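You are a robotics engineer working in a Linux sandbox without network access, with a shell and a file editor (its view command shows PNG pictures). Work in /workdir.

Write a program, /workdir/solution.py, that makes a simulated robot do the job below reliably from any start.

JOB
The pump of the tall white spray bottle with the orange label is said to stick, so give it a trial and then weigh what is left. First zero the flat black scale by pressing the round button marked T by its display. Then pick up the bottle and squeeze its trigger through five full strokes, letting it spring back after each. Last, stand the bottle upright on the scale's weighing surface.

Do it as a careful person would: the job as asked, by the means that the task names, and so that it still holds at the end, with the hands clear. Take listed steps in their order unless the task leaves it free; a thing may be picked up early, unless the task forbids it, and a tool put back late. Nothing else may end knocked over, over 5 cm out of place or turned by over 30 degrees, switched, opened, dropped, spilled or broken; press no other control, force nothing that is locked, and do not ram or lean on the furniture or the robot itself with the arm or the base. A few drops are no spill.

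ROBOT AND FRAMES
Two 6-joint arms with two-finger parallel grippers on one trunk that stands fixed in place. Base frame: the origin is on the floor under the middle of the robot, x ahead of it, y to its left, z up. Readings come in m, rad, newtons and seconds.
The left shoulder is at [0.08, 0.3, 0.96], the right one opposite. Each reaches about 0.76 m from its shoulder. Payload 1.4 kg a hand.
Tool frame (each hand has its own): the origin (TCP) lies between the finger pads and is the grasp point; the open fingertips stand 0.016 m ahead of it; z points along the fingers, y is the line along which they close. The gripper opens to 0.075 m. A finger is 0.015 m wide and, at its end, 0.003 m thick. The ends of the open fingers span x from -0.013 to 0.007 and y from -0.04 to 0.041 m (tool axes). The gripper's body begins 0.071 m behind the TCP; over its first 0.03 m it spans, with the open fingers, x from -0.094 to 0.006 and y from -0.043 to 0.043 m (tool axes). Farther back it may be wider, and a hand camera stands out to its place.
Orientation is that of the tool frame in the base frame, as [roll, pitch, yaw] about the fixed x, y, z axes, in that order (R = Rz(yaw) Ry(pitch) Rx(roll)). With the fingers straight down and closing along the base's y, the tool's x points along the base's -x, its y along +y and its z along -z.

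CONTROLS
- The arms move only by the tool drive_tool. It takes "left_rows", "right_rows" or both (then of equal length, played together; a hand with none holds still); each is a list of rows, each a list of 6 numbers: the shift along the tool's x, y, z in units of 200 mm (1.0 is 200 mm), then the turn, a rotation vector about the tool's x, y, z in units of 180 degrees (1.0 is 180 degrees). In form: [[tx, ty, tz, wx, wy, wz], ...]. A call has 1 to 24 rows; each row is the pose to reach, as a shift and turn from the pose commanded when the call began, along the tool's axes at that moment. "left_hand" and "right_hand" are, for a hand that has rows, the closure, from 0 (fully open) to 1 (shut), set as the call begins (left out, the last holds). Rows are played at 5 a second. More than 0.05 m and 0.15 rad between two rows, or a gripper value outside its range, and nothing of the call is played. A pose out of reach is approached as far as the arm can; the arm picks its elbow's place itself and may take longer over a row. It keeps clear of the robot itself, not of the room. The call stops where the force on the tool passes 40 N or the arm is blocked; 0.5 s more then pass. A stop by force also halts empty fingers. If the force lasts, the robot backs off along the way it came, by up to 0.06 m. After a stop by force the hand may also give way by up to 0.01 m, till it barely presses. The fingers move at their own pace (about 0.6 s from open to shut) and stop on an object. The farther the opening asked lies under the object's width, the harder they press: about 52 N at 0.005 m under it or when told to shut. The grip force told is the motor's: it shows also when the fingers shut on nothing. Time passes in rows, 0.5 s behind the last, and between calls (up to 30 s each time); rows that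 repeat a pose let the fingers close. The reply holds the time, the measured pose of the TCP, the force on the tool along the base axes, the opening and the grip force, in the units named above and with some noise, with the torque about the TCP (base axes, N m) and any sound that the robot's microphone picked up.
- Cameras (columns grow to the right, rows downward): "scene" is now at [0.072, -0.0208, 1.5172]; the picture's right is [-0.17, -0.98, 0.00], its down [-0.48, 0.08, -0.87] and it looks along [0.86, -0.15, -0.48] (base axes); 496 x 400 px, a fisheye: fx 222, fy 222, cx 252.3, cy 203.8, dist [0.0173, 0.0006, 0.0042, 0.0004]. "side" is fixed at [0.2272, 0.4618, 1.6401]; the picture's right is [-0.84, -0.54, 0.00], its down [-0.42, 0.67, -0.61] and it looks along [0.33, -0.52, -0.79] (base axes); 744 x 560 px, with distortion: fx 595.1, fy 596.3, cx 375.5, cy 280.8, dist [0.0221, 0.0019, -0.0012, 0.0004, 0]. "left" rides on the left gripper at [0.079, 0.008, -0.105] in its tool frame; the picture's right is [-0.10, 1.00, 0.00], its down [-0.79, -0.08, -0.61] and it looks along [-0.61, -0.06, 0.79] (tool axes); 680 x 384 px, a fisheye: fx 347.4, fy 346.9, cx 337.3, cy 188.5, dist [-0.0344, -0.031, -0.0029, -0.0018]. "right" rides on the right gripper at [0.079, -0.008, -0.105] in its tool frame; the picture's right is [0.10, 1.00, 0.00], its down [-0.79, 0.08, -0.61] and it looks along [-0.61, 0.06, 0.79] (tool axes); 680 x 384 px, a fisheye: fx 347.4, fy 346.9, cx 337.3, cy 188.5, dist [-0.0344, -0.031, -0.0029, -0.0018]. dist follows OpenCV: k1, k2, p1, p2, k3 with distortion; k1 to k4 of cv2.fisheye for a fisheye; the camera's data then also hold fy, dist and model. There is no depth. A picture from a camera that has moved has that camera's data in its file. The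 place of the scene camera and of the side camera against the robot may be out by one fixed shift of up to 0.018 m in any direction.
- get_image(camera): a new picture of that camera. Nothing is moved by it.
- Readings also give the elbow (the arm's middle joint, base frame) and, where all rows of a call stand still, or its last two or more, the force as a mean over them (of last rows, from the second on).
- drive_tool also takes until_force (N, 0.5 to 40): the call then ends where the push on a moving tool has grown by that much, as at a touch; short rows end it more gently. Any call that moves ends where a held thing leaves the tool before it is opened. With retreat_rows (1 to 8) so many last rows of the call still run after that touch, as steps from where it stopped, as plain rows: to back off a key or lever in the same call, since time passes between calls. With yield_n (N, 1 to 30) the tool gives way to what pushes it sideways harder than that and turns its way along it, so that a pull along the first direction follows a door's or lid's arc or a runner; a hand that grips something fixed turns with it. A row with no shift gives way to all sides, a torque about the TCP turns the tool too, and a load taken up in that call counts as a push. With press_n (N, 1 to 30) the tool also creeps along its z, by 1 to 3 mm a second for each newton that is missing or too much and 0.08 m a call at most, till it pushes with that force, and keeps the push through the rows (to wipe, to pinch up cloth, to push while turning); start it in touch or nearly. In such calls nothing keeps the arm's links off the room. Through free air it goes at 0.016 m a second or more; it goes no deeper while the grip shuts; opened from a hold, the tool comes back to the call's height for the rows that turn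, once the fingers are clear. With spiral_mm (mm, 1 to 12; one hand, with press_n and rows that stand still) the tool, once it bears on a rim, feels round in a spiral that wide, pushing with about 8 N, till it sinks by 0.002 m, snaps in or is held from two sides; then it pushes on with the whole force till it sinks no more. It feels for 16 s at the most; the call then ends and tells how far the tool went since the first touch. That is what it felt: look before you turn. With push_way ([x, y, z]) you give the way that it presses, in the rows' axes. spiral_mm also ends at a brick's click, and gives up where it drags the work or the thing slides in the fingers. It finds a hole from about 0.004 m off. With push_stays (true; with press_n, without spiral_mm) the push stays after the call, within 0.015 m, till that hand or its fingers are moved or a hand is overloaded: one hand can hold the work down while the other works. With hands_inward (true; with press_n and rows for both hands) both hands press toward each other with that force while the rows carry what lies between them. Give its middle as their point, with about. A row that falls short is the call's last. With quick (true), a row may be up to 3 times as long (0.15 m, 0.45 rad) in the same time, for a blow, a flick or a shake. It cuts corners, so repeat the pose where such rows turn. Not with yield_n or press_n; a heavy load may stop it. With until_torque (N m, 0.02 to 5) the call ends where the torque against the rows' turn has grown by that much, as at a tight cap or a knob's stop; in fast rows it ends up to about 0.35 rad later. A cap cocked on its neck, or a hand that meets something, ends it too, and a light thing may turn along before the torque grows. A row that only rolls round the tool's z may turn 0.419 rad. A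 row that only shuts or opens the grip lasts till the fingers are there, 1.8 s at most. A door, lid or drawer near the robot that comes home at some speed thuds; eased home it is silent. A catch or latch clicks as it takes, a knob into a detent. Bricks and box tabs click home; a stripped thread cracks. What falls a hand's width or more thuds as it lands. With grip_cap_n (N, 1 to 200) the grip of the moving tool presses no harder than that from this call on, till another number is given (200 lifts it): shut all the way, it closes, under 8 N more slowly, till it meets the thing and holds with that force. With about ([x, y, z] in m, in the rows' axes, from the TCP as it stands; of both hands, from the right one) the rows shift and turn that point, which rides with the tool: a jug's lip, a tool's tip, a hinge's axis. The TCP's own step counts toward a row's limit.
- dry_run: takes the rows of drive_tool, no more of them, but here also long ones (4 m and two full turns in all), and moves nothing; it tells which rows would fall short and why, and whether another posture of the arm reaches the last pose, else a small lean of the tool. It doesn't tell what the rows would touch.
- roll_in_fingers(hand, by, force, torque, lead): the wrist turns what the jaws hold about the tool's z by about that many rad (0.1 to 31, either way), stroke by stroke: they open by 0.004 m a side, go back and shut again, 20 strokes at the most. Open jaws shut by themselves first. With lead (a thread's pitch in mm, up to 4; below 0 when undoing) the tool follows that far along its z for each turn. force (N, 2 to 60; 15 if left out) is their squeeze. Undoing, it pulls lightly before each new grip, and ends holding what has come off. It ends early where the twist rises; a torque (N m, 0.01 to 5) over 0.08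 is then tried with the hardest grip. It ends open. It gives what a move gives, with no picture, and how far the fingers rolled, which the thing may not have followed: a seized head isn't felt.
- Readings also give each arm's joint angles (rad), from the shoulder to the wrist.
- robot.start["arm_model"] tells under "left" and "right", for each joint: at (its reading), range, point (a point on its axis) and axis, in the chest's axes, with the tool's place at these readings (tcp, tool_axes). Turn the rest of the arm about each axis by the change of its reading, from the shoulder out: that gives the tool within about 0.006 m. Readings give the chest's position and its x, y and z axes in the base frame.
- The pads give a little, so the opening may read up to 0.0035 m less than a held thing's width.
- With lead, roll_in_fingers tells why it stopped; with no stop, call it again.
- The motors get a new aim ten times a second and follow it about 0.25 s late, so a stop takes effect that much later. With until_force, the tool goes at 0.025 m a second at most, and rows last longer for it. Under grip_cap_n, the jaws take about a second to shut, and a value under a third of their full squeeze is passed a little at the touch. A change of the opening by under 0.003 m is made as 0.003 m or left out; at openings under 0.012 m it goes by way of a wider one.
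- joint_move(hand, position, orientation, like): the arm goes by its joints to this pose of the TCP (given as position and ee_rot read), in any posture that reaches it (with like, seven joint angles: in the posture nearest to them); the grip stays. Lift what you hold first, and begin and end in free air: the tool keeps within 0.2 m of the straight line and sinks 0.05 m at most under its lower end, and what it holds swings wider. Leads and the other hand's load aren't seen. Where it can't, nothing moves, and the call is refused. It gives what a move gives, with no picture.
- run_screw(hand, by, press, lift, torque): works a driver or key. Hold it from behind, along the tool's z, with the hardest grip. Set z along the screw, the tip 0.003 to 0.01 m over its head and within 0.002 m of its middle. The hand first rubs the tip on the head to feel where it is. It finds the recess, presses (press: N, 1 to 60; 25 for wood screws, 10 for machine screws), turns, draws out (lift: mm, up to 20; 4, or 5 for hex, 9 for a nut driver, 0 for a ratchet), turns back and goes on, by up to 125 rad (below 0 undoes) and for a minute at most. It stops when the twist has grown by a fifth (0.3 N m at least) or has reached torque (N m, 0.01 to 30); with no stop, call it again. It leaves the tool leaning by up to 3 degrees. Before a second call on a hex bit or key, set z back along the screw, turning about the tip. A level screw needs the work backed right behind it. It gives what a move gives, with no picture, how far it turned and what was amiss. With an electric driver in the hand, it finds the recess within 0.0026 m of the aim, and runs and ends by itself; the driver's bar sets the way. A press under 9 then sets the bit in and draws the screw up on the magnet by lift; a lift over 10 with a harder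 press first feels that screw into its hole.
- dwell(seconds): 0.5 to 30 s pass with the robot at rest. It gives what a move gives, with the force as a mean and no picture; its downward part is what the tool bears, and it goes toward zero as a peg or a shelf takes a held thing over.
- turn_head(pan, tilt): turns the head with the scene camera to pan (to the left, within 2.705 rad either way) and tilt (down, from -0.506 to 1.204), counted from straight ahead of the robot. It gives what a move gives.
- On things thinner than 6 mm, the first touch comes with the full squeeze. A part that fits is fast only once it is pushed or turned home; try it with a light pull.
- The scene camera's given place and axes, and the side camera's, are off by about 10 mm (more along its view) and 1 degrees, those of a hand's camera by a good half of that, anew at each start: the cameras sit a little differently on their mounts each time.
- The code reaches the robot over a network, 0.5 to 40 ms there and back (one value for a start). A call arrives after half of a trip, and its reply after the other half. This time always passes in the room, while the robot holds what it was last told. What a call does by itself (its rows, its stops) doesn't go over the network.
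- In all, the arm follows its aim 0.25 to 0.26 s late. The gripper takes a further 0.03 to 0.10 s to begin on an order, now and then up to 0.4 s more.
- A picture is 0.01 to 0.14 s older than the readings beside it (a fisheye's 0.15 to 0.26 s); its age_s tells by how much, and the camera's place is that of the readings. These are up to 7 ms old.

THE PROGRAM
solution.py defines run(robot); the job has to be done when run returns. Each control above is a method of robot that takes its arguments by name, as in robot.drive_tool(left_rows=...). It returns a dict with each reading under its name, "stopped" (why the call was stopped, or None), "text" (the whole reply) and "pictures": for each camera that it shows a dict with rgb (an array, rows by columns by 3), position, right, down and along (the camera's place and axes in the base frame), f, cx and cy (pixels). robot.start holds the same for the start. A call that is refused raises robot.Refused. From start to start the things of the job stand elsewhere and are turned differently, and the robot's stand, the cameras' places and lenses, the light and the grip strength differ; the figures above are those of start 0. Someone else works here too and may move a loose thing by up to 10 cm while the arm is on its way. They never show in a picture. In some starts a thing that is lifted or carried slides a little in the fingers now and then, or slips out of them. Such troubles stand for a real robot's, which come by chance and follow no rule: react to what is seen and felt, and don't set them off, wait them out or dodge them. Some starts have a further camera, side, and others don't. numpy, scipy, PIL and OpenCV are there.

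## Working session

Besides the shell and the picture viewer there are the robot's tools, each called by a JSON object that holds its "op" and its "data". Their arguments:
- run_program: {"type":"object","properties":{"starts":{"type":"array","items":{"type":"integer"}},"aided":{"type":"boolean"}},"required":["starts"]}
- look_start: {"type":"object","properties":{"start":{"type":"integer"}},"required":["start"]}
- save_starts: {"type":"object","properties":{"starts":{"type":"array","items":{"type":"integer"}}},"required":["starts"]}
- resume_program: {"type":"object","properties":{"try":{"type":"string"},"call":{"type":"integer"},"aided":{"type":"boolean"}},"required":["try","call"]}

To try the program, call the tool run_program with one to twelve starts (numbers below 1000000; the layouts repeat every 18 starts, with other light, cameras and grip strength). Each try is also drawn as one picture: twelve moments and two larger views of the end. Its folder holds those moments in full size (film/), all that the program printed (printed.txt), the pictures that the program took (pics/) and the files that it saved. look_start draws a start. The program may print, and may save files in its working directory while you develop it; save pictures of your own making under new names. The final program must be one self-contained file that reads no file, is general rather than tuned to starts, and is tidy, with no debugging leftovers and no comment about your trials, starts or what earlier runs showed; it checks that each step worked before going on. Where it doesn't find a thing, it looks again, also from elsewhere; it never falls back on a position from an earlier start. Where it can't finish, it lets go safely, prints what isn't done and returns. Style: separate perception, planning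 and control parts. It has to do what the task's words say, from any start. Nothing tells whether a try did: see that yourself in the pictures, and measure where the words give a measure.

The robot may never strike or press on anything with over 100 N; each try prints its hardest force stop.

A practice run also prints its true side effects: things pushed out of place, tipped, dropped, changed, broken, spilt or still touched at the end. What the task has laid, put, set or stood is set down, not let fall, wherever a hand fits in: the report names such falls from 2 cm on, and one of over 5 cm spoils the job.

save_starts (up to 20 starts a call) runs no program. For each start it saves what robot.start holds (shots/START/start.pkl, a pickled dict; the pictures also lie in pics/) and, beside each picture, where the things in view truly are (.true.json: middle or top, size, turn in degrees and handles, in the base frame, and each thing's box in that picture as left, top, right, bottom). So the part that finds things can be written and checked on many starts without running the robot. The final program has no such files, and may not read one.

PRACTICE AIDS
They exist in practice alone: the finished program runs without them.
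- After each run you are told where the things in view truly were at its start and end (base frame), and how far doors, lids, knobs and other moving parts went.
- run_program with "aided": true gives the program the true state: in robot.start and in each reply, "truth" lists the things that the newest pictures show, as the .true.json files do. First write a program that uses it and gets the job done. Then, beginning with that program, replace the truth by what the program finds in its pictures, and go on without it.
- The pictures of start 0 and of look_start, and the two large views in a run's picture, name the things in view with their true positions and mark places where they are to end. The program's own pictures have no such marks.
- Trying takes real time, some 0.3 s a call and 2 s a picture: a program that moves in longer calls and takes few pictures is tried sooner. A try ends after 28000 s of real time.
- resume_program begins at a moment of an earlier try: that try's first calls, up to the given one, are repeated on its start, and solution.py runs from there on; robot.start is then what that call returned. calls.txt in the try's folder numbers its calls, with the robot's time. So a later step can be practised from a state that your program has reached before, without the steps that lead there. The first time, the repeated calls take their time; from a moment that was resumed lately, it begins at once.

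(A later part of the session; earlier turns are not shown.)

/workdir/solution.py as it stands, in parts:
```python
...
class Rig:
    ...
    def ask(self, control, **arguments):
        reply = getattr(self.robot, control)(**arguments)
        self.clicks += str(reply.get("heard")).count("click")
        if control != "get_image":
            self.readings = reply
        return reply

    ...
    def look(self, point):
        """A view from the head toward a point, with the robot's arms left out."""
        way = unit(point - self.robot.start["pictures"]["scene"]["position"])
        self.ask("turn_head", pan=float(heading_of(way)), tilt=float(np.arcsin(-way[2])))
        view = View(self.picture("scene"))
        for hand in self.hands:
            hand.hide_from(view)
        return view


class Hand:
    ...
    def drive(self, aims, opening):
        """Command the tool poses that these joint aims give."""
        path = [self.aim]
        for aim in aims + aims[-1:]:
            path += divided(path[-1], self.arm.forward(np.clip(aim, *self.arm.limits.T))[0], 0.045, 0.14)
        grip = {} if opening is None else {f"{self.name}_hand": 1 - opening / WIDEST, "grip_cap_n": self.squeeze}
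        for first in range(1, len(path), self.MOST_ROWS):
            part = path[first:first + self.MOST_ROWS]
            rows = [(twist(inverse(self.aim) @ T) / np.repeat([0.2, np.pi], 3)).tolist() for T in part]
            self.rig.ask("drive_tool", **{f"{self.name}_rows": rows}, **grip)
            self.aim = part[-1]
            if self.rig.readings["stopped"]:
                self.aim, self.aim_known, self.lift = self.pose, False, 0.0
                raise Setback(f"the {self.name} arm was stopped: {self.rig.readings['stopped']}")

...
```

{"op": "run_program", "data": {"starts": [642,643,644,645,646,647,648,649,654,655,658,659]}}

```text
start 642: the program ran to its end; ended at 323 s after 174 calls; force stops 0; side effects: none; picture: runs/035_start642/film.png
truly, at the start (base frame, m): parts scale tare button middle [0.629, 0.045, 0.879], slid to -0.0 (shut 0.0, open 0.002); spray bottle middle [0.697, -0.187, 0.995], turned 169.0 degrees; spray bottle trigger middle [0.733, -0.195, 1.085], turned to -0.0 degrees (shut 0.0, open 20.0); parts scale pan top [0.733, 0.1, 0.878], turned -90.0 degrees; big nut middle [0.65, 0.48, 0.864], turned -50.0 degrees; long bolt middle [0.691, 0.531, 0.865], turned 20.0 degrees; parts scale middle [0.715, 0.1, 0.869], turned -90.0 degrees; big nut middle [0.742, 0.505, 0.864], turned -70.0 degrees; big nut middle [0.76, 0.485, 0.864], turned -90.0 degrees; vice screw bar middle [0.51, 0.7, 0.906], turned to 0.0 degrees (shut 0.0, open 200.0); vice jaw middle [0.585, 0.7, 0.93], slid to 0.0 (shut 0.0, open 0.08); long bolt middle [0.747, 0.568, 0.865], turned -138.0 degrees
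truly, at the end (base frame, m): parts scale tare button middle [0.629, 0.045, 0.879], slid to -0.0 (shut 0.0, open 0.002); spray bottle middle [0.745, 0.105, 1.013], turned 161.0 degrees; spray bottle trigger middle [0.78, 0.093, 1.103], turned to -0.0 degrees (shut 0.0, open 20.0); parts scale pan top [0.733, 0.1, 0.878], turned -90.0 degrees; big nut middle [0.65, 0.48, 0.864], turned -50.0 degrees
truly, parts that move: parts scale tare button slides from 0 (shut) to 2 (open) mm: -0 at the start, -0 to 2 on the way, -0 at the end; spray bottle trigger turns from 0 (shut) to 20 (open) degrees: -0 at the start, -0 to 20 on the way, -0 at the end; vice screw bar turns from 0 (shut) to 200 (open) degrees: 0 at the start, 0 to 0 on the way, 0 at the end; vice jaw slides from 0 (shut) to 80 (open) mm: 0 at the start, 0 to 0 on the way, 0 at the end; bracket bolt turns from 0 (shut) to 200 (open) degrees: 0 at the start, 0 to 0 on the way, 0 at the end; left workbench drawer slides from 0 (shut) to 544 (open) mm: 0 at the start, 0 to 0 on the way, 0 at the end; started screw turns from 0 (shut) to 1656 (open) degrees: 0 at the start, 0 to 0 on the way, 0 at the end; started nail slides from 0 (shut) to 24 (open) mm: 0 at the start, 0 to 0 on the way, 0 at the end
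Setback: the bottle is not where it was expected
Setback: the bottle is not where it was expected
Done.

start 643: the program ran to its end; ended at 285 s after 178 calls; force stops 0; side effects: none; picture: runs/035_start643/film.png
truly, at the start (base frame, m): parts scale tare button middle [0.579, 0.045, 0.879], slid to -0.0 (shut 0.0, open 0.002); spray bottle middle [0.568, -0.063, 0.995], turned -64.0 degrees; spray bottle trigger middle [0.552, -0.03, 1.085], turned to -0.0 degrees (shut 0.0, open 20.0); parts scale pan top [0.683, 0.1, 0.878], turned -90.0 degrees; big nut middle [0.6, 0.48, 0.864], turned -50.0 degrees; long bolt middle [0.641, 0.531, 0.865], turned 20.0 degrees; parts scale middle [0.665, 0.1, 0.869], turned -90.0 degrees; big nut middle [0.692, 0.505, 0.864], turned -70.0 degrees; big nut middle [0.71, 0.485, 0.864], turned -90.0 degrees; long bolt middle [0.697, 0.568, 0.865], turned -138.0 degrees; wire brush middle [0.806, 0.27, 0.88], turned -88.0 degrees; long bolt middle [0.748, 0.518, 0.865], turned -98.0 degrees; right workbench drawer middle [0.779, -0.369, 0.735], slid to 0.0 (shut 0.0, open 0.544); left workbench drawer middle [0.779, 0.369, 0.735], slid to 0.0 (shut 0.0, open 0.544); vice jaw middle [0.535, 0.7, 0.93], slid to 0.0 (shut 0.0, open 0.08); cross screwdriver middle [0.825, -0.38, 0.875], turned 98.0 degrees
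truly, at the end (base frame, m): parts scale tare button middle [0.579, 0.045, 0.879], slid to -0.0 (shut 0.0, open 0.002); spray bottle middle [0.688, 0.102, 1.013], turned 160.0 degrees; spray bottle trigger middle [0.723, 0.09, 1.103], turned to -0.0 degrees (shut 0.0, open 20.0); parts scale pan top [0.683, 0.1, 0.878], turned -90.0 degrees; big nut middle [0.6, 0.48, 0.864], turned -50.0 degrees; long bolt middle [0.641, 0.531, 0.865], turned 20.0 degrees; parts scale middle [0.665, 0.1, 0.869], turned -90.0 degrees
truly, parts that move: parts scale tare button slides from 0 (shut) to 2 (open) mm: -0 at the start, -0 to 2 on the way, -0 at the end; spray bottle trigger turns from 0 (shut) to 20 (open) degrees: -0 at the start, -0 to 20 on the way, -0 at the end; right workbench drawer slides from 0 (shut) to 544 (open) mm: 0 at the start, 0 to 0 on the way, 0 at the end; left workbench drawer slides from 0 (shut) to 544 (open) mm: 0 at the start, 0 to 0 on the way, 0 at the end; vice jaw slides from 0 (shut) to 80 (open) mm: 0 at the start, 0 to 0 on the way, 0 at the end; vice screw bar turns from 0 (shut) to 200 (open) degrees: 0 at the start, 0 to 0 on the way, 0 at the end; bracket bolt turns from 0 (shut) to 200 (open) degrees: 0 at the start, 0 to 0 on the way, 0 at the end; started nail slides from 0 (shut) to 24 (open) mm: 0 at the start, 0 to 0 on the way, 0 at the end
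Setback: the bottle is not where it was expected
Done.

start 644: the program ran to its end; ended at 303 s after 185 calls; force stops 0; side effects: none; picture: runs/035_start644/film.png
truly, at the start (base frame, m): parts scale tare button middle [0.529, -0.005, 0.879], slid to -0.0 (shut 0.0, open 0.002); spray bottle middle [0.554, -0.284, 0.995], turned -27.0 degrees; spray bottle trigger middle [0.521, -0.267, 1.085], turned to -0.0 degrees (shut 0.0, open 20.0); parts scale pan top [0.633, 0.05, 0.878], turned -90.0 degrees; big nut middle [0.55, 0.43, 0.864], turned -50.0 degrees; long bolt middle [0.591, 0.481, 0.865], turned 20.0 degrees; big nut middle [0.642, 0.455, 0.864], turned -70.0 degrees; big nut middle [0.66, 0.435, 0.864], turned -90.0 degrees; parts scale middle [0.615, 0.05, 0.869], turned -90.0 degrees; long bolt middle [0.647, 0.518, 0.865], turned -138.0 degrees; long bolt middle [0.698, 0.468, 0.865], turned -98.0 degrees; vice jaw middle [0.485, 0.65, 0.93], slid to 0.0 (shut 0.0, open 0.08); left workbench drawer middle [0.729, 0.319, 0.735], slid to 0.0 (shut 0.0, open 0.544); wire brush middle [0.756, 0.22, 0.88], turned -88.0 degrees; long bolt middle [0.732, 0.498, 0.865], turned -76.0 degrees; sprocket middle [0.8, 0.46, 0.868], turned -90.0 degrees
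truly, at the end (base frame, m): parts scale tare button middle [0.529, -0.005, 0.879], slid to -0.0 (shut 0.0, open 0.002); spray bottle middle [0.637, 0.051, 1.013], turned 160.0 degrees; spray bottle trigger middle [0.671, 0.038, 1.103], turned to -0.0 degrees (shut 0.0, open 20.0); parts scale pan top [0.633, 0.05, 0.878], turned -90.0 degrees; big nut middle [0.55, 0.43, 0.864], turned -50.0 degrees; long bolt middle [0.591, 0.481, 0.865], turned 20.0 degrees; big nut middle [0.642, 0.455, 0.864], turned -70.0 degrees; big nut middle [0.66, 0.435, 0.864], turned -90.0 degrees; parts scale middle [0.615, 0.05, 0.869], turned -90.0 degrees; long bolt middle [0.647, 0.518, 0.865], turned -138.0 degrees; long bolt middle [0.698, 0.468, 0.865], turned -98.0 degrees
truly, parts that move: parts scale tare button slides from 0 (shut) to 2 (open) mm: -0 at the start, -0 to 2 on the way, -0 at the end; spray bottle trigger turns from 0 (shut) to 20 (open) degrees: -0 at the start, -0 to 20 on the way, -0 at the end; vice jaw slides from 0 (shut) to 80 (open) mm: 0 at the start, 0 to 0 on the way, 0 at the end; left workbench drawer slides from 0 (shut) to 544 (open) mm: 0 at the start, 0 to 0 on the way, 0 at the end; vice screw bar turns from 0 (shut) to 200 (open) degrees: 0 at the start, 0 to 0 on the way, 0 at the end; bracket bolt turns from 0 (shut) to 200 (open) degrees: 0 at the start, 0 to 0 on the way, 0 at the end; started screw turns from 0 (shut) to 1656 (open) degrees: 0 at the start, 0 to 0 on the way, 0 at the end; right workbench drawer slides from 0 (shut) to 544 (open) mm: 0 at the start, 0 to 0 on the way, 0 at the end
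Done.

start 645: the program ran to its end; ended at 310 s after 163 calls; force stops 0; side effects: none; picture: runs/035_start645/film.png
truly, at the start (base frame, m): parts scale tare button middle [0.579, -0.005, 0.879], slid to -0.0 (shut 0.0, open 0.002); spray bottle middle [0.59, -0.225, 0.995], turned -152.0 degrees; spray bottle trigger middle [0.622, -0.207, 1.085], turned to -0.0 degrees (shut 0.0, open 20.0); parts scale pan top [0.683, 0.05, 0.878], turned -90.0 degrees; big nut middle [0.6, 0.43, 0.864], turned -50.0 degrees; long bolt middle [0.641, 0.481, 0.865], turned 20.0 degrees; big nut middle [0.692, 0.455, 0.864], turned -70.0 degrees; big nut middle [0.71, 0.435, 0.864], turned -90.0 degrees; vice screw bar middle [0.46, 0.65, 0.906], turned to 0.0 degrees (shut 0.0, open 200.0); parts scale middle [0.665, 0.05, 0.869], turned -90.0 degrees; long bolt middle [0.697, 0.518, 0.865], turned -138.0 degrees; vice jaw middle [0.535, 0.65, 0.93], slid to 0.0 (shut 0.0, open 0.08); long bolt middle [0.748, 0.468, 0.865], turned -98.0 degrees; left workbench drawer middle [0.779, 0.319, 0.735], slid to 0.0 (shut 0.0, open 0.544); wire brush middle [0.806, 0.22, 0.88], turned -88.0 degrees; right workbench drawer middle [0.779, -0.419, 0.735], slid to 0.0 (shut 0.0, open 0.544)
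truly, at the end (base frame, m): parts scale tare button middle [0.579, -0.005, 0.879], slid to -0.0 (shut 0.0, open 0.002); spray bottle middle [0.689, 0.056, 1.013], turned 160.0 degrees; spray bottle trigger middle [0.724, 0.043, 1.103], turned to -0.0 degrees (shut 0.0, open 20.0); parts scale pan top [0.683, 0.05, 0.878], turned -90.0 degrees; big nut middle [0.6, 0.43, 0.864], turned -50.0 degrees; vice screw bar middle [0.46, 0.65, 0.906], turned to 0.0 degrees (shut 0.0, open 200.0); long bolt middle [0.641, 0.481, 0.865], turned 20.0 degrees; vice jaw middle [0.535, 0.65, 0.93], slid to 0.0 (shut 0.0, open 0.08); big nut middle [0.692, 0.455, 0.864], turned -70.0 degrees
truly, parts that move: parts scale tare button slides from 0 (shut) to 2 (open) mm: -0 at the start, -0 to 2 on the way, -0 at the end; spray bottle trigger turns from 0 (shut) to 20 (open) degrees: -0 at the start, -0 to 20 on the way, -0 at the end; vice screw bar turns from 0 (shut) to 200 (open) degrees: 0 at the start, 0 to 0 on the way, 0 at the end; vice jaw slides from 0 (shut) to 80 (open) mm: 0 at the start, 0 to 0 on the way, 0 at the end; left workbench drawer slides from 0 (shut) to 544 (open) mm: 0 at the start, 0 to 0 on the way, 0 at the end; right workbench drawer slides from 0 (shut) to 544 (open) mm: 0 at the start, 0 to 0 on the way, 0 at the end; bracket bolt turns from 0 (shut) to 200 (open) degrees: 0 at the start, 0 to 0 on the way, 0 at the end; started nail slides from 0 (shut) to 24 (open) mm: 0 at the start, 0 to 0 on the way, 0 at the end
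Done.

start 646: the program ran to its end; ended at 328 s after 195 calls; force stops 0; side effects: none; picture: runs/035_start646/film.png
truly, at the start (base frame, m): parts scale tare button middle [0.579, 0.095, 0.879], slid to -0.0 (shut 0.0, open 0.002); spray bottle middle [0.572, -0.087, 0.995], turned 1.0 degrees; spray bottle trigger middle [0.535, -0.088, 1.085], turned to -0.0 degrees (shut 0.0, open 20.0); parts scale pan top [0.683, 0.15, 0.878], turned -90.0 degrees; big nut middle [0.6, 0.53, 0.864], turned -50.0 degrees; parts scale middle [0.665, 0.15, 0.869], turned -90.0 degrees; long bolt middle [0.641, 0.581, 0.865], turned 20.0 degrees; big nut middle [0.692, 0.555, 0.864], turned -70.0 degrees; big nut middle [0.71, 0.535, 0.864], turned -90.0 degrees; right workbench drawer middle [0.779, -0.319, 0.735], slid to 0.0 (shut 0.0, open 0.544); wire brush middle [0.806, 0.32, 0.88], turned -88.0 degrees; left workbench drawer middle [0.779, 0.419, 0.735], slid to 0.0 (shut 0.0, open 0.544); cross screwdriver middle [0.825, -0.33, 0.875], turned 98.0 degrees; long bolt middle [0.697, 0.618, 0.865], turned -138.0 degrees; long bolt middle [0.748, 0.568, 0.865], turned -98.0 degrees
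truly, at the end (base frame, m): parts scale tare button middle [0.579, 0.095, 0.879], slid to -0.0 (shut 0.0, open 0.002); spray bottle middle [0.688, 0.145, 1.013], turned 168.0 degrees; spray bottle trigger middle [0.724, 0.137, 1.103], turned to -0.0 degrees (shut 0.0, open 20.0); parts scale pan top [0.683, 0.15, 0.878], turned -90.0 degrees; big nut middle [0.6, 0.53, 0.864], turned -50.0 degrees; parts scale middle [0.665, 0.15, 0.869], turned -90.0 degrees
truly, parts that move: parts scale tare button slides from 0 (shut) to 2 (open) mm: -0 at the start, -0 to 2 on the way, -0 at the end; spray bottle trigger turns from 0 (shut) to 20 (open) degrees: -0 at the start, -0 to 20 on the way, -0 at the end; right workbench drawer slides from 0 (shut) to 544 (open) mm: 0 at the start, 0 to 0 on the way, 0 at the end; left workbench drawer slides from 0 (shut) to 544 (open) mm: 0 at the start, 0 to 0 on the way, 0 at the end; bracket bolt turns from 0 (shut) to 200 (open) degrees: 0 at the start, 0 to 0 on the way, 0 at the end; started nail slides from 0 (shut) to 24 (open) mm: 0 at the start, 0 to 0 on the way, 0 at the end; started screw turns from 0 (shut) to 1656 (open) degrees: 0 at the start, 0 to 0 on the way, 0 at the end; ultrasonic bath power button slides from 0 (shut) to 2 (open) mm: -0 at the start, -0 to -0 on the way, -0 at the end
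Setback: the left arm was stopped: stopped in row 7 (left hand): the held thing left the tool; the commanded pose is now the measured one
Setback: the bottle has slid in the fingers
Done.

start 647: the program ran to its end; ended at 265 s after 149 calls; force stops 0; side effects: none; picture: runs/035_start647/film.png
truly, at the start (base frame, m): parts scale tare button middle [0.629, 0.045, 0.879], slid to -0.0 (shut 0.0, open 0.002); spray bottle middle [0.725, -0.04, 0.995], turned -175.0 degrees; spray bottle trigger middle [0.762, -0.037, 1.085], turned to -0.0 degrees (shut 0.0, open 20.0); parts scale pan top [0.733, 0.1, 0.878], turned -90.0 degrees; big nut middle [0.65, 0.48, 0.864], turned -50.0 degrees; long bolt middle [0.691, 0.531, 0.865], turned 20.0 degrees; parts scale middle [0.715, 0.1, 0.869], turned -90.0 degrees; big nut middle [0.742, 0.505, 0.864], turned -70.0 degrees; big nut middle [0.76, 0.485, 0.864], turned -90.0 degrees; long bolt middle [0.747, 0.568, 0.865], turned -138.0 degrees; vice jaw middle [0.585, 0.7, 0.93], slid to 0.0 (shut 0.0, open 0.08)
truly, at the end (base frame, m): parts scale tare button middle [0.629, 0.045, 0.879], slid to -0.0 (shut 0.0, open 0.002); spray bottle middle [0.744, 0.106, 1.013], turned 160.0 degrees; spray bottle trigger middle [0.778, 0.093, 1.103], turned to -0.0 degrees (shut 0.0, open 20.0); parts scale pan top [0.733, 0.1, 0.878], turned -90.0 degrees; big nut middle [0.65, 0.48, 0.864], turned -50.0 degrees
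truly, parts that move: parts scale tare button slides from 0 (shut) to 2 (open) mm: -0 at the start, -0 to 2 on the way, -0 at the end; spray bottle trigger turns from 0 (shut) to 20 (open) degrees: -0 at the start, -0 to 20 on the way, -0 at the end; vice jaw slides from 0 (shut) to 80 (open) mm: 0 at the start, 0 to 0 on the way, 0 at the end; bracket bolt turns from 0 (shut) to 200 (open) degrees: 0 at the start, 0 to 0 on the way, 0 at the end; left workbench drawer slides from 0 (shut) to 544 (open) mm: 0 at the start, 0 to 0 on the way, 0 at the end; started nail slides from 0 (shut) to 24 (open) mm: 0 at the start, 0 to 0 on the way, 0 at the end; started screw turns from 0 (shut) to 1656 (open) degrees: 0 at the start, 0 to 0 on the way, 0 at the end; ultrasonic bath power button slides from 0 (shut) to 2 (open) mm: -0 at the start, -0 to -0 on the way, -0 at the end
Done.

start 648: the program ran to its end; ended at 255 s after 152 calls; force stops 0; side effects: none; picture: runs/035_start648/film.png
truly, at the start (base frame, m): parts scale tare button middle [0.579, 0.045, 0.879], slid to -0.0 (shut 0.0, open 0.002); spray bottle middle [0.587, -0.079, 0.995], turned 82.0 degrees; spray bottle trigger middle [0.582, -0.116, 1.085], turned to -0.0 degrees (shut 0.0, open 20.0); parts scale pan top [0.683, 0.1, 0.878], turned -90.0 degrees; big nut middle [0.6, 0.48, 0.864], turned -50.0 degrees; long bolt middle [0.641, 0.531, 0.865], turned 20.0 degrees; parts scale middle [0.665, 0.1, 0.869], turned -90.0 degrees; big nut middle [0.692, 0.505, 0.864], turned -70.0 degrees; big nut middle [0.71, 0.485, 0.864], turned -90.0 degrees; vice screw bar middle [0.46, 0.7, 0.906], turned to 0.0 degrees (shut 0.0, open 200.0); long bolt middle [0.697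, 0.568, 0.865], turned -138.0 degrees; right workbench drawer middle [0.779, -0.369, 0.735], slid to 0.0 (shut 0.0, open 0.544); long bolt middle [0.748, 0.518, 0.865], turned -98.0 degrees; wire brush middle [0.806, 0.27, 0.88], turned -88.0 degrees; left workbench drawer middle [0.779, 0.369, 0.735], slid to 0.0 (shut 0.0, open 0.544); vice jaw middle [0.535, 0.7, 0.93], slid to 0.0 (shut 0.0, open 0.08)
truly, at the end (base frame, m): parts scale tare button middle [0.579, 0.045, 0.879], slid to -0.0 (shut 0.0, open 0.002); spray bottle middle [0.686, 0.101, 1.013], turned 161.0 degrees; spray bottle trigger middle [0.72, 0.089, 1.103], turned to -0.0 degrees (shut 0.0, open 20.0); parts scale pan top [0.683, 0.1, 0.878], turned -90.0 degrees; big nut middle [0.6, 0.48, 0.864], turned -50.0 degrees; long bolt middle [0.641, 0.531, 0.865], turned 20.0 degrees; parts scale middle [0.665, 0.1, 0.869], turned -90.0 degrees
truly, parts that move: parts scale tare button slides from 0 (shut) to 2 (open) mm: -0 at the start, -0 to 2 on the way, -0 at the end; spray bottle trigger turns from 0 (shut) to 20 (open) degrees: -0 at the start, -0 to 20 on the way, -0 at the end; vice screw bar turns from 0 (shut) to 200 (open) degrees: 0 at the start, 0 to 0 on the way, 0 at the end; right workbench drawer slides from 0 (shut) to 544 (open) mm: 0 at the start, 0 to 0 on the way, 0 at the end; left workbench drawer slides from 0 (shut) to 544 (open) mm: 0 at the start, 0 to 0 on the way, 0 at the end; vice jaw slides from 0 (shut) to 80 (open) mm: 0 at the start, 0 to 0 on the way, 0 at the end; bracket bolt turns from 0 (shut) to 200 (open) degrees: 0 at the start, 0 to 0 on the way, 0 at the end; started nail slides from 0 (shut) to 24 (open) mm: 0 at the start, 0 to 0 on the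 way, 0 at the end
Setback: the bottle is not where it was expected
Done.

start 649: the program ran to its end; ended at 298 s after 177 calls; force stops 0; side effects: none; picture: runs/035_start649/film.png
truly, at the start (base frame, m): parts scale tare button middle [0.579, 0.045, 0.879], slid to -0.0 (shut 0.0, open 0.002); spray bottle middle [0.634, -0.199, 0.995], turned -106.0 degrees; spray bottle trigger middle [0.644, -0.163, 1.085], turned to -0.0 degrees (shut 0.0, open 20.0); parts scale pan top [0.683, 0.1, 0.878], turned -90.0 degrees; big nut middle [0.6, 0.48, 0.864], turned -50.0 degrees; long bolt middle [0.641, 0.531, 0.865], turned 20.0 degrees; parts scale middle [0.665, 0.1, 0.869], turned -90.0 degrees; big nut middle [0.692, 0.505, 0.864], turned -70.0 degrees; big nut middle [0.71, 0.485, 0.864], turned -90.0 degrees; long bolt middle [0.697, 0.568, 0.865], turned -138.0 degrees; wire brush middle [0.806, 0.27, 0.88], turned -88.0 degrees; long bolt middle [0.748, 0.518, 0.865], turned -98.0 degrees; left workbench drawer middle [0.779, 0.369, 0.735], slid to 0.0 (shut 0.0, open 0.544); right workbench drawer middle [0.779, -0.369, 0.735], slid to 0.0 (shut 0.0, open 0.544); vice jaw middle [0.535, 0.7, 0.93], slid to 0.0 (shut 0.0, open 0.08); cross screwdriver middle [0.825, -0.38, 0.875], turned 98.0 degrees
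truly, at the end (base frame, m): parts scale tare button middle [0.579, 0.045, 0.879], slid to -0.0 (shut 0.0, open 0.002); spray bottle middle [0.691, 0.1, 1.013], turned 160.0 degrees; spray bottle trigger middle [0.725, 0.088, 1.103], turned to -0.0 degrees (shut 0.0, open 20.0); parts scale pan top [0.683, 0.1, 0.878], turned -90.0 degrees; big nut middle [0.6, 0.48, 0.864], turned -50.0 degrees; long bolt middle [0.641, 0.531, 0.865], turned 20.0 degrees; parts scale middle [0.665, 0.1, 0.869], turned -90.0 degrees; vice screw bar middle [0.46, 0.7, 0.906], turned to 0.0 degrees (shut 0.0, open 200.0); big nut middle [0.692, 0.505, 0.864], turned -70.0 degrees
truly, parts that move: parts scale tare button slides from 0 (shut) to 2 (open) mm: -0 at the start, -0 to 2 on the way, -0 at the end; spray bottle trigger turns from 0 (shut) to 20 (open) degrees: -0 at the start, -0 to 20 on the way, -0 at the end; left workbench drawer slides from 0 (shut) to 544 (open) mm: 0 at the start, 0 to 0 on the way, 0 at the end; right workbench drawer slides from 0 (shut) to 544 (open) mm: 0 at the start, 0 to 0 on the way, 0 at the end; vice jaw slides from 0 (shut) to 80 (open) mm: 0 at the start, 0 to 0 on the way, 0 at the end; vice screw bar turns from 0 (shut) to 200 (open) degrees: 0 at the start, 0 to 0 on the way, 0 at the end; bracket bolt turns from 0 (shut) to 200 (open) degrees: 0 at the start, 0 to 0 on the way, 0 at the end; started nail slides from 0 (shut) to 24 (open) mm: 0 at the start, 0 to 0 on the way, 0 at the end
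Done.

start 654: the program ran to its end; ended at 267 s after 158 calls; force stops 0; side effects: none; picture: runs/035_start654/film.png
truly, at the start (base frame, m): parts scale tare button middle [0.529, -0.005, 0.879], slid to -0.0 (shut 0.0, open 0.002); spray bottle middle [0.643, -0.188, 0.995], turned 151.0 degrees; spray bottle trigger middle [0.675, -0.206, 1.085], turned to -0.0 degrees (shut 0.0, open 20.0); parts scale pan top [0.633, 0.05, 0.878], turned -90.0 degrees; long bolt middle [0.591, 0.481, 0.865], turned 20.0 degrees; big nut middle [0.642, 0.455, 0.864], turned -70.0 degrees; big nut middle [0.66, 0.435, 0.864], turned -90.0 degrees; long bolt middle [0.647, 0.518, 0.865], turned -138.0 degrees; parts scale middle [0.615, 0.05, 0.869], turned -90.0 degrees; long bolt middle [0.698, 0.468, 0.865], turned -98.0 degrees; vice jaw middle [0.485, 0.65, 0.93], slid to 0.0 (shut 0.0, open 0.08); left workbench drawer middle [0.729, 0.319, 0.735], slid to 0.0 (shut 0.0, open 0.544); wire brush middle [0.756, 0.22, 0.88], turned -88.0 degrees; right workbench drawer middle [0.729, -0.419, 0.735], slid to 0.0 (shut 0.0, open 0.544); long bolt middle [0.732, 0.498, 0.865], turned -76.0 degrees; hammer middle [0.798, -0.14, 0.876], turned -93.0 degrees
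truly, at the end (base frame, m): parts scale tare button middle [0.529, -0.005, 0.879], slid to -0.0 (shut 0.0, open 0.002); spray bottle middle [0.642, 0.054, 1.013], turned 161.0 degrees; spray bottle trigger middle [0.676, 0.042, 1.103], turned to -0.0 degrees (shut 0.0, open 20.0); parts scale pan top [0.633, 0.05, 0.878], turned -90.0 degrees; big nut middle [0.55, 0.43, 0.864], turned -50.0 degrees; long bolt middle [0.591, 0.481, 0.865], turned 20.0 degrees; big nut middle [0.642, 0.455, 0.864], turned -70.0 degrees; big nut middle [0.66, 0.435, 0.864], turned -90.0 degrees; vice jaw middle [0.485, 0.65, 0.93], slid to 0.0 (shut 0.0, open 0.08); parts scale middle [0.615, 0.05, 0.869], turned -90.0 degrees; long bolt middle [0.647, 0.518, 0.865], turned -138.0 degrees; long bolt middle [0.698, 0.468, 0.865], turned -98.0 degrees
truly, parts that move: parts scale tare button slides from 0 (shut) to 2 (open) mm: -0 at the start, -0 to 2 on the way, -0 at the end; spray bottle trigger turns from 0 (shut) to 20 (open) degrees: -0 at the start, -0 to 20 on the way, -0 at the end; vice jaw slides from 0 (shut) to 80 (open) mm: 0 at the start, 0 to 0 on the way, 0 at the end; left workbench drawer slides from 0 (shut) to 544 (open) mm: 0 at the start, 0 to 0 on the way, 0 at the end; right workbench drawer slides from 0 (shut) to 544 (open) mm: 0 at the start, 0 to 0 on the way, 0 at the end; vice screw bar turns from 0 (shut) to 200 (open) degrees: 0 at the start, 0 to 0 on the way, 0 at the end; started screw turns from 0 (shut) to 1656 (open) degrees: 0 at the start, 0 to 0 on the way, 0 at the end; started nail slides from 0 (shut) to 24 (open) mm: 0 at the start, 0 to 0 on the way, 0 at the end
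Done.

start 655: the program ran to its end; ended at 399 s after 218 calls; force stops 0; side effects: none; picture: runs/035_start655/film.png
truly, at the start (base frame, m): parts scale tare button middle [0.579, -0.005, 0.879], slid to -0.0 (shut 0.0, open 0.002); spray bottle middle [0.643, -0.144, 0.995], turned 175.0 degrees; spray bottle trigger middle [0.68, -0.148, 1.085], turned to -0.0 degrees (shut 0.0, open 20.0); parts scale pan top [0.683, 0.05, 0.878], turned -90.0 degrees; big nut middle [0.6, 0.43, 0.864], turned -50.0 degrees; big nut middle [0.692, 0.455, 0.864], turned -70.0 degrees; big nut middle [0.71, 0.435, 0.864], turned -90.0 degrees; vice screw bar middle [0.46, 0.65, 0.906], turned to 0.0 degrees (shut 0.0, open 200.0); parts scale middle [0.665, 0.05, 0.869], turned -90.0 degrees; long bolt middle [0.697, 0.518, 0.865], turned -138.0 degrees; vice jaw middle [0.535, 0.65, 0.93], slid to 0.0 (shut 0.0, open 0.08); long bolt middle [0.748, 0.468, 0.865], turned -98.0 degrees; left workbench drawer middle [0.779, 0.319, 0.735], slid to 0.0 (shut 0.0, open 0.544); right workbench drawer middle [0.779, -0.419, 0.735], slid to 0.0 (shut 0.0, open 0.544); wire brush middle [0.806, 0.22, 0.88], turned -88.0 degrees; long bolt middle [0.782, 0.498, 0.865], turned -76.0 degrees
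truly, at the end (base frame, m): parts scale tare button middle [0.579, -0.005, 0.879], slid to -0.0 (shut 0.0, open 0.002); spray bottle middle [0.701, 0.055, 1.013], turned 164.0 degrees; spray bottle trigger middle [0.736, 0.045, 1.103], turned to -0.0 degrees (shut 0.0, open 20.0); parts scale pan top [0.683, 0.05, 0.878], turned -90.0 degrees; big nut middle [0.6, 0.43, 0.864], turned -50.0 degrees; vice screw bar middle [0.46, 0.65, 0.906], turned to 0.0 degrees (shut 0.0, open 200.0); long bolt middle [0.641, 0.481, 0.865], turned 20.0 degrees; vice jaw middle [0.535, 0.65, 0.93], slid to 0.0 (shut 0.0, open 0.08); big nut middle [0.692, 0.455, 0.864], turned -70.0 degrees
truly, parts that move: parts scale tare button slides from 0 (shut) to 2 (open) mm: -0 at the start, -0 to 2 on the way, -0 at the end; spray bottle trigger turns from 0 (shut) to 20 (open) degrees: -0 at the start, -0 to 20 on the way, -0 at the end; vice screw bar turns from 0 (shut) to 200 (open) degrees: 0 at the start, 0 to 0 on the way, 0 at the end; vice jaw slides from 0 (shut) to 80 (open) mm: 0 at the start, 0 to 0 on the way, 0 at the end; left workbench drawer slides from 0 (shut) to 544 (open) mm: 0 at the start, 0 to 0 on the way, 0 at the end; right workbench drawer slides from 0 (shut) to 544 (open) mm: 0 at the start, 0 to 0 on the way, 0 at the end; bracket bolt turns from 0 (shut) to 200 (open) degrees: 0 at the start, 0 to 0 on the way, 0 at the end; started nail slides from 0 (shut) to 24 (open) mm: 0 at the start, 0 to 0 on the way, 0 at the end
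Setback: the right arm was stopped: stopped in row 6 (right hand): the held thing left the tool; the commanded pose is now the measured one
Setback: the left arm was stopped: stopped in row 7 (left hand): the held thing left the tool; the commanded pose is now the measured one
Done.

start 658: the program ran to its end; ended at 269 s after 151 calls; force stops 0; side effects: none; picture: runs/035_start658/film.png
truly, at the start (base frame, m): parts scale tare button middle [0.579, -0.005, 0.879], slid to -0.0 (shut 0.0, open 0.002); spray bottle middle [0.644, -0.172, 0.995], turned -151.0 degrees; spray bottle trigger middle [0.676, -0.154, 1.085], turned to -0.0 degrees (shut 0.0, open 20.0); parts scale pan top [0.683, 0.05, 0.878], turned -90.0 degrees; big nut middle [0.6, 0.43, 0.864], turned -50.0 degrees; long bolt middle [0.641, 0.481, 0.865], turned 20.0 degrees; big nut middle [0.692, 0.455, 0.864], turned -70.0 degrees; big nut middle [0.71, 0.435, 0.864], turned -90.0 degrees; vice screw bar middle [0.46, 0.65, 0.906], turned to 0.0 degrees (shut 0.0, open 200.0); parts scale middle [0.665, 0.05, 0.869], turned -90.0 degrees; long bolt middle [0.697, 0.518, 0.865], turned -138.0 degrees; vice jaw middle [0.535, 0.65, 0.93], slid to 0.0 (shut 0.0, open 0.08); long bolt middle [0.748, 0.468, 0.865], turned -98.0 degrees; left workbench drawer middle [0.779, 0.319, 0.735], slid to 0.0 (shut 0.0, open 0.544); wire brush middle [0.806, 0.22, 0.88], turned -88.0 degrees; right workbench drawer middle [0.779, -0.419, 0.735], slid to 0.0 (shut 0.0, open 0.544)
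truly, at the end (base frame, m): parts scale tare button middle [0.579, -0.005, 0.879], slid to -0.0 (shut 0.0, open 0.002); spray bottle middle [0.691, 0.056, 1.013], turned 160.0 degrees; spray bottle trigger middle [0.725, 0.044, 1.103], turned to -0.0 degrees (shut 0.0, open 20.0); parts scale pan top [0.683, 0.05, 0.878], turned -90.0 degrees; big nut middle [0.6, 0.43, 0.864], turned -50.0 degrees; long bolt middle [0.641, 0.481, 0.865], turned 20.0 degrees; vice jaw middle [0.535, 0.65, 0.93], slid to 0.0 (shut 0.0, open 0.08); big nut middle [0.692, 0.455, 0.864], turned -70.0 degrees; big nut middle [0.71, 0.435, 0.864], turned -90.0 degrees
truly, parts that move: parts scale tare button slides from 0 (shut) to 2 (open) mm: -0 at the start, -0 to 2 on the way, -0 at the end; spray bottle trigger turns from 0 (shut) to 20 (open) degrees: -0 at the start, -0 to 20 on the way, -0 at the end; vice screw bar turns from 0 (shut) to 200 (open) degrees: 0 at the start, 0 to 0 on the way, 0 at the end; vice jaw slides from 0 (shut) to 80 (open) mm: 0 at the start, 0 to 0 on the way, 0 at the end; left workbench drawer slides from 0 (shut) to 544 (open) mm: 0 at the start, 0 to 0 on the way, 0 at the end; right workbench drawer slides from 0 (shut) to 544 (open) mm: 0 at the start, 0 to 0 on the way, 0 at the end; bracket bolt turns from 0 (shut) to 200 (open) degrees: 0 at the start, 0 to 0 on the way, 0 at the end; started screw turns from 0 (shut) to 1656 (open) degrees: 0 at the start, 0 to 0 on the way, 0 at the end
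Done.

start 659: the program ran to its end; ended at 1153 s after 281 calls; force stops 0; side effects: spray tipped; spray on the floor; picture: runs/035_start659/film.png
truly, at the start (base frame, m): parts scale tare button middle [0.529, 0.045, 0.879], slid to -0.0 (shut 0.0, open 0.002); spray bottle middle [0.556, -0.068, 0.995], turned 10.0 degrees; spray bottle trigger middle [0.519, -0.075, 1.085], turned to -0.0 degrees (shut 0.0, open 20.0); parts scale pan top [0.633, 0.1, 0.878], turned -90.0 degrees; big nut middle [0.55, 0.48, 0.864], turned -50.0 degrees; long bolt middle [0.591, 0.531, 0.865], turned 20.0 degrees; parts scale middle [0.615, 0.1, 0.869], turned -90.0 degrees; big nut middle [0.642, 0.505, 0.864], turned -70.0 degrees; big nut middle [0.66, 0.485, 0.864], turned -90.0 degrees; wire brush middle [0.756, 0.27, 0.88], turned -88.0 degrees; long bolt middle [0.647, 0.568, 0.865], turned -138.0 degrees; right workbench drawer middle [0.729, -0.369, 0.735], slid to 0.0 (shut 0.0, open 0.544); left workbench drawer middle [0.729, 0.369, 0.735], slid to 0.0 (shut 0.0, open 0.544); long bolt middle [0.698, 0.518, 0.865], turned -98.0 degrees; cross screwdriver middle [0.775, -0.38, 0.875], turned 98.0 degrees; vice screw bar middle [0.41, 0.7, 0.906], turned to 0.0 degrees (shut 0.0, open 200.0)
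truly, at the end (base frame, m): parts scale tare button middle [0.529, 0.045, 0.879], slid to -0.0 (shut 0.0, open 0.002); spray bottle middle [0.363, 0.504, 0.027], turned 155.0 degrees; spray bottle trigger middle [0.434, 0.571, 0.025], turned to -0.0 degrees (shut 0.0, open 20.0); parts scale pan top [0.633, 0.1, 0.878], turned -90.0 degrees; big nut middle [0.55, 0.48, 0.864], turned -50.0 degrees; parts scale middle [0.615, 0.1, 0.869], turned -90.0 degrees; long bolt middle [0.591, 0.531, 0.865], turned 20.0 degrees; big nut middle [0.642, 0.505, 0.864], turned -70.0 degrees; big nut middle [0.66, 0.485, 0.864], turned -90.0 degrees; vice screw bar middle [0.41, 0.7, 0.906], turned to 0.0 degrees (shut 0.0, open 200.0); vice jaw middle [0.485, 0.7, 0.93], slid to 0.0 (shut 0.0, open 0.08)
truly, parts that move: parts scale tare button slides from 0 (shut) to 2 (open) mm: -0 at the start, -0 to 2 on the way, -0 at the end; spray bottle trigger turns from 0 (shut) to 20 (open) degrees: -0 at the start, -0 to -0 on the way, -0 at the end; right workbench drawer slides from 0 (shut) to 544 (open) mm: 0 at the start, 0 to 0 on the way, 0 at the end; left workbench drawer slides from 0 (shut) to 544 (open) mm: 0 at the start, 0 to 0 on the way, 0 at the end; vice screw bar turns from 0 (shut) to 200 (open) degrees: 0 at the start, 0 to 0 on the way, 0 at the end; vice jaw slides from 0 (shut) to 80 (open) mm: 0 at the start, 0 to 0 on the way, 0 at the end; bracket bolt turns from 0 (shut) to 200 (open) degrees: 0 at the start, 0 to 0 on the way, 0 at the end; started nail slides from 0 (shut) to 24 (open) mm: 0 at the start, 0 to 0 on the way, 0 at the end
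Setback: the bottle is not where it was expected
Setback: the bottle was not found standing
Setback: the bottle was not found standing
Setback: the bottle was not found standing
Not done: 5 strokes of the trigger, standing the bottle on the scale
```

```bash
cd /workdir; md5sum solution.py; ls runs/035_start659/film | tr '\n' ' '; echo; ls runs/035_start659/pics/*.png | xargs -n1 basename | sed 's/.png//' | head -50 | tr '\n' ' '; echo; sed -n 24,100p runs/035_start659/calls.txt | sed 's/drive_tool/d/; s/get_image/I/; s/turn_head/H/; s/ s /:/' | tr '\n' ';'
```

```text
96746bc8a3d1ea6b5206fb76cb3a711a  solution.py
00_0s.png 01_34s.png 02_72s.png 03_115s.png 04_191s.png 05_272s.png 06_447s.png 07_600s.png 08_799s.png 09_847s.png 10_993s.png 11_1153s.png 
000_left 000_right 000_scene 000_side 004_left 005_right 007_scene 010_right 014_left 016_left 022_left 032_left 035_scene 038_right 042_left 045_left 047_left 050_left 054_left 056_left 058_left 063_left 070_scene 073_right 077_left 081_right 085_scene 087_right 090_right 093_right 097_scene 099_right 103_left 107_right 111_left 115_right 119_left 121_left 125_right 128_left 131_left 134_right 138_left 140_left 144_right 147_left 151_right 154_left 158_right 160_right 
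24 37.6:d;25 40.3:d;26 40.3:I;27 42.2:d;28 44.7:H;29 44.7:I;30 52.5:d;31 52.6:I;32 59.9:d;33 62.7:d;34 62.7:I;35 66.3:d;36 66.3:I;37 68.4:d;38 68.4:I;39 69.6:d;40 70.5:d;41 70.5:I;42 72.0:d;43 73.0:d;44 73.0:I;45 74.2:d;46 74.2:I;47 75.7:d;48 75.7:I;49 81.2:d;50 83.1:d;51 84.4:d;52 84.4:I;53 86.3:d;54 88.8:d;55 93.5:d;56 94.5:H;57 94.5:I;58 102.0:d;59 102.0:I;60 115.1:d;61 116.8:d;62 116.8:I;63 130.3:d;64 131.7:d;65 131.7:I;66 144.1:d;67 145.3:H;68 145.3:I;69 152.4:d;70 152.4:I;71 165.6:d;72 165.6:I;73 177.9:d;74 177.9:I;75 191.2:d;76 192.7:H;77 192.7:I;78 199.2:d;79 199.2:I;80 211.4:d;81 212.9:d;82 212.9:I;83 225.6:d;84 229.0:d;85 229.0:I;86 242.1:d;87 244.4:d;88 244.4:I;89 251.7:d;90 255.3:d;91 255.3:I;92 268.4:d;93 271.8:d;94 271.8:I;95 282.7:d;96 282.7:I;97 295.6:d;98 297.1:d;99 297.1:I;100 302.9:d;
```

View /workdir/runs/035_start659/film.png

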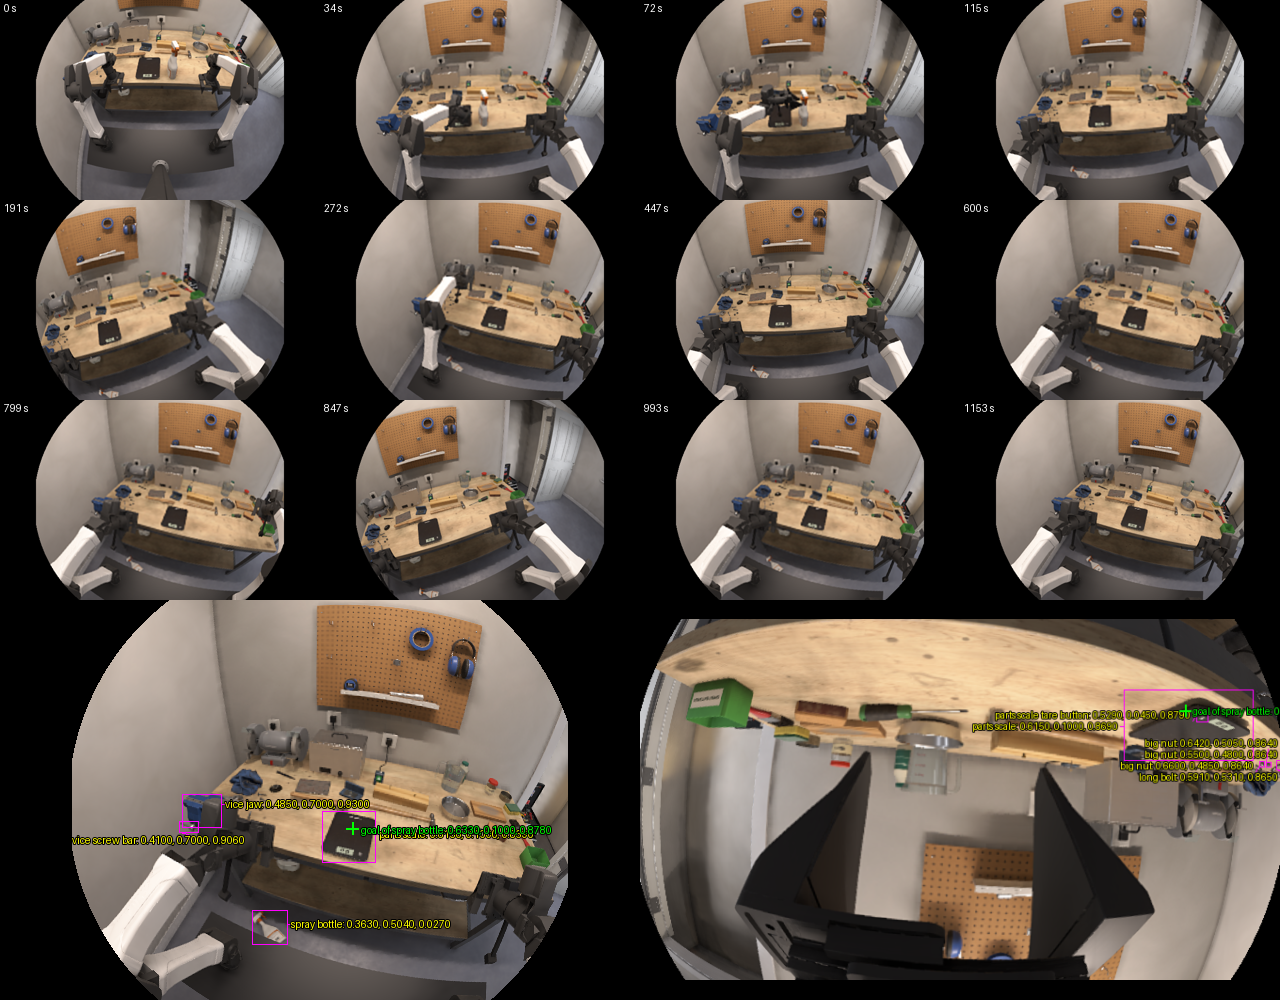

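```bash
cd /workdir; md5sum solution.py dev/final_v2.py; ls runs/035_start659/ runs/035_start659/pics | head -120; cat runs/035_start659/printed.txt; sed -n 28,62p runs/035_start659/calls.txt | cut -c1-260
```

```text
96746bc8a3d1ea6b5206fb76cb3a711a  solution.py
96746bc8a3d1ea6b5206fb76cb3a711a  dev/final_v2.py
runs/035_start659/:
calls.txt
film
film.png
pics
printed.txt
solution.py

runs/035_start659/pics:
000_left.json
000_left.png
000_right.json
000_right.png
000_scene.json
000_scene.png
000_side.json
000_side.png
004_left.json
004_left.png
005_right.json
005_right.png
007_scene.json
007_scene.png
010_right.json
010_right.png
014_left.json
014_left.png
016_left.json
016_left.png
022_left.json
022_left.png
032_left.json
032_left.png
035_scene.json
035_scene.png
038_right.json
038_right.png
042_left.json
042_left.png
045_left.json
045_left.png
047_left.json
047_left.png
050_left.json
050_left.png
054_left.json
054_left.png
056_left.json
056_left.png
058_left.json
058_left.png
063_left.json
063_left.png
070_scene.json
070_scene.png
073_right.json
073_right.png
077_left.json
077_left.png
081_right.json
081_right.png
085_scene.json
085_scene.png
087_right.json
087_right.png
090_right.json
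090_right.png
093_right.json
093_right.png
097_scene.json
097_scene.png
099_right.json
099_right.png
103_left.json
103_left.png
107_right.json
107_right.png
111_left.json
111_left.png
115_right.json
115_right.png
119_left.json
119_left.png
121_left.json
121_left.png
125_right.json
125_right.png
128_left.json
128_left.png
131_left.json
131_left.png
134_right.json
134_right.png
138_left.json
138_left.png
140_left.json
140_left.png
144_right.json
144_right.png
147_left.json
147_left.png
151_right.json
151_right.png
154_left.json
154_left.png
158_right.json
158_right.png
160_right.json
160_right.png
165_scene.json
165_scene.png
167_right.json
167_right.png
169_right.json
169_right.png
173_left.json
173_left.png
176_scene.json
176_scene.png
178_right.json
Setback: the bottle is not where it was expected
Setback: the bottle was not found standing
Setback: the bottle was not found standing
Setback: the bottle was not found standing
Not done: 5 strokes of the trigger, standing the bottle on the scale
28 44.7 s turn_head
29 44.7 s get_image
30 52.5 s drive_tool
31 52.6 s get_image
32 59.9 s drive_tool
33 62.7 s drive_tool
34 62.7 s get_image
35 66.3 s drive_tool
36 66.3 s get_image
37 68.4 s drive_tool
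38 68.4 s get_image
39 69.6 s drive_tool
40 70.5 s drive_tool
41 70.5 s get_image
42 72.0 s drive_tool
43 73.0 s drive_tool
44 73.0 s get_image
45 74.2 s drive_tool
46 74.2 s get_image
47 75.7 s drive_tool
48 75.7 s get_image
49 81.2 s drive_tool
50 83.1 s drive_tool
51 84.4 s drive_tool
52 84.4 s get_image
53 86.3 s drive_tool
54 88.8 s drive_tool
55 93.5 s drive_tool
56 94.5 s turn_head
57 94.5 s get_image
58 102.0 s drive_tool
59 102.0 s get_image
60 115.1 s drive_tool
61 116.8 s drive_tool
62 116.8 s get_image
```

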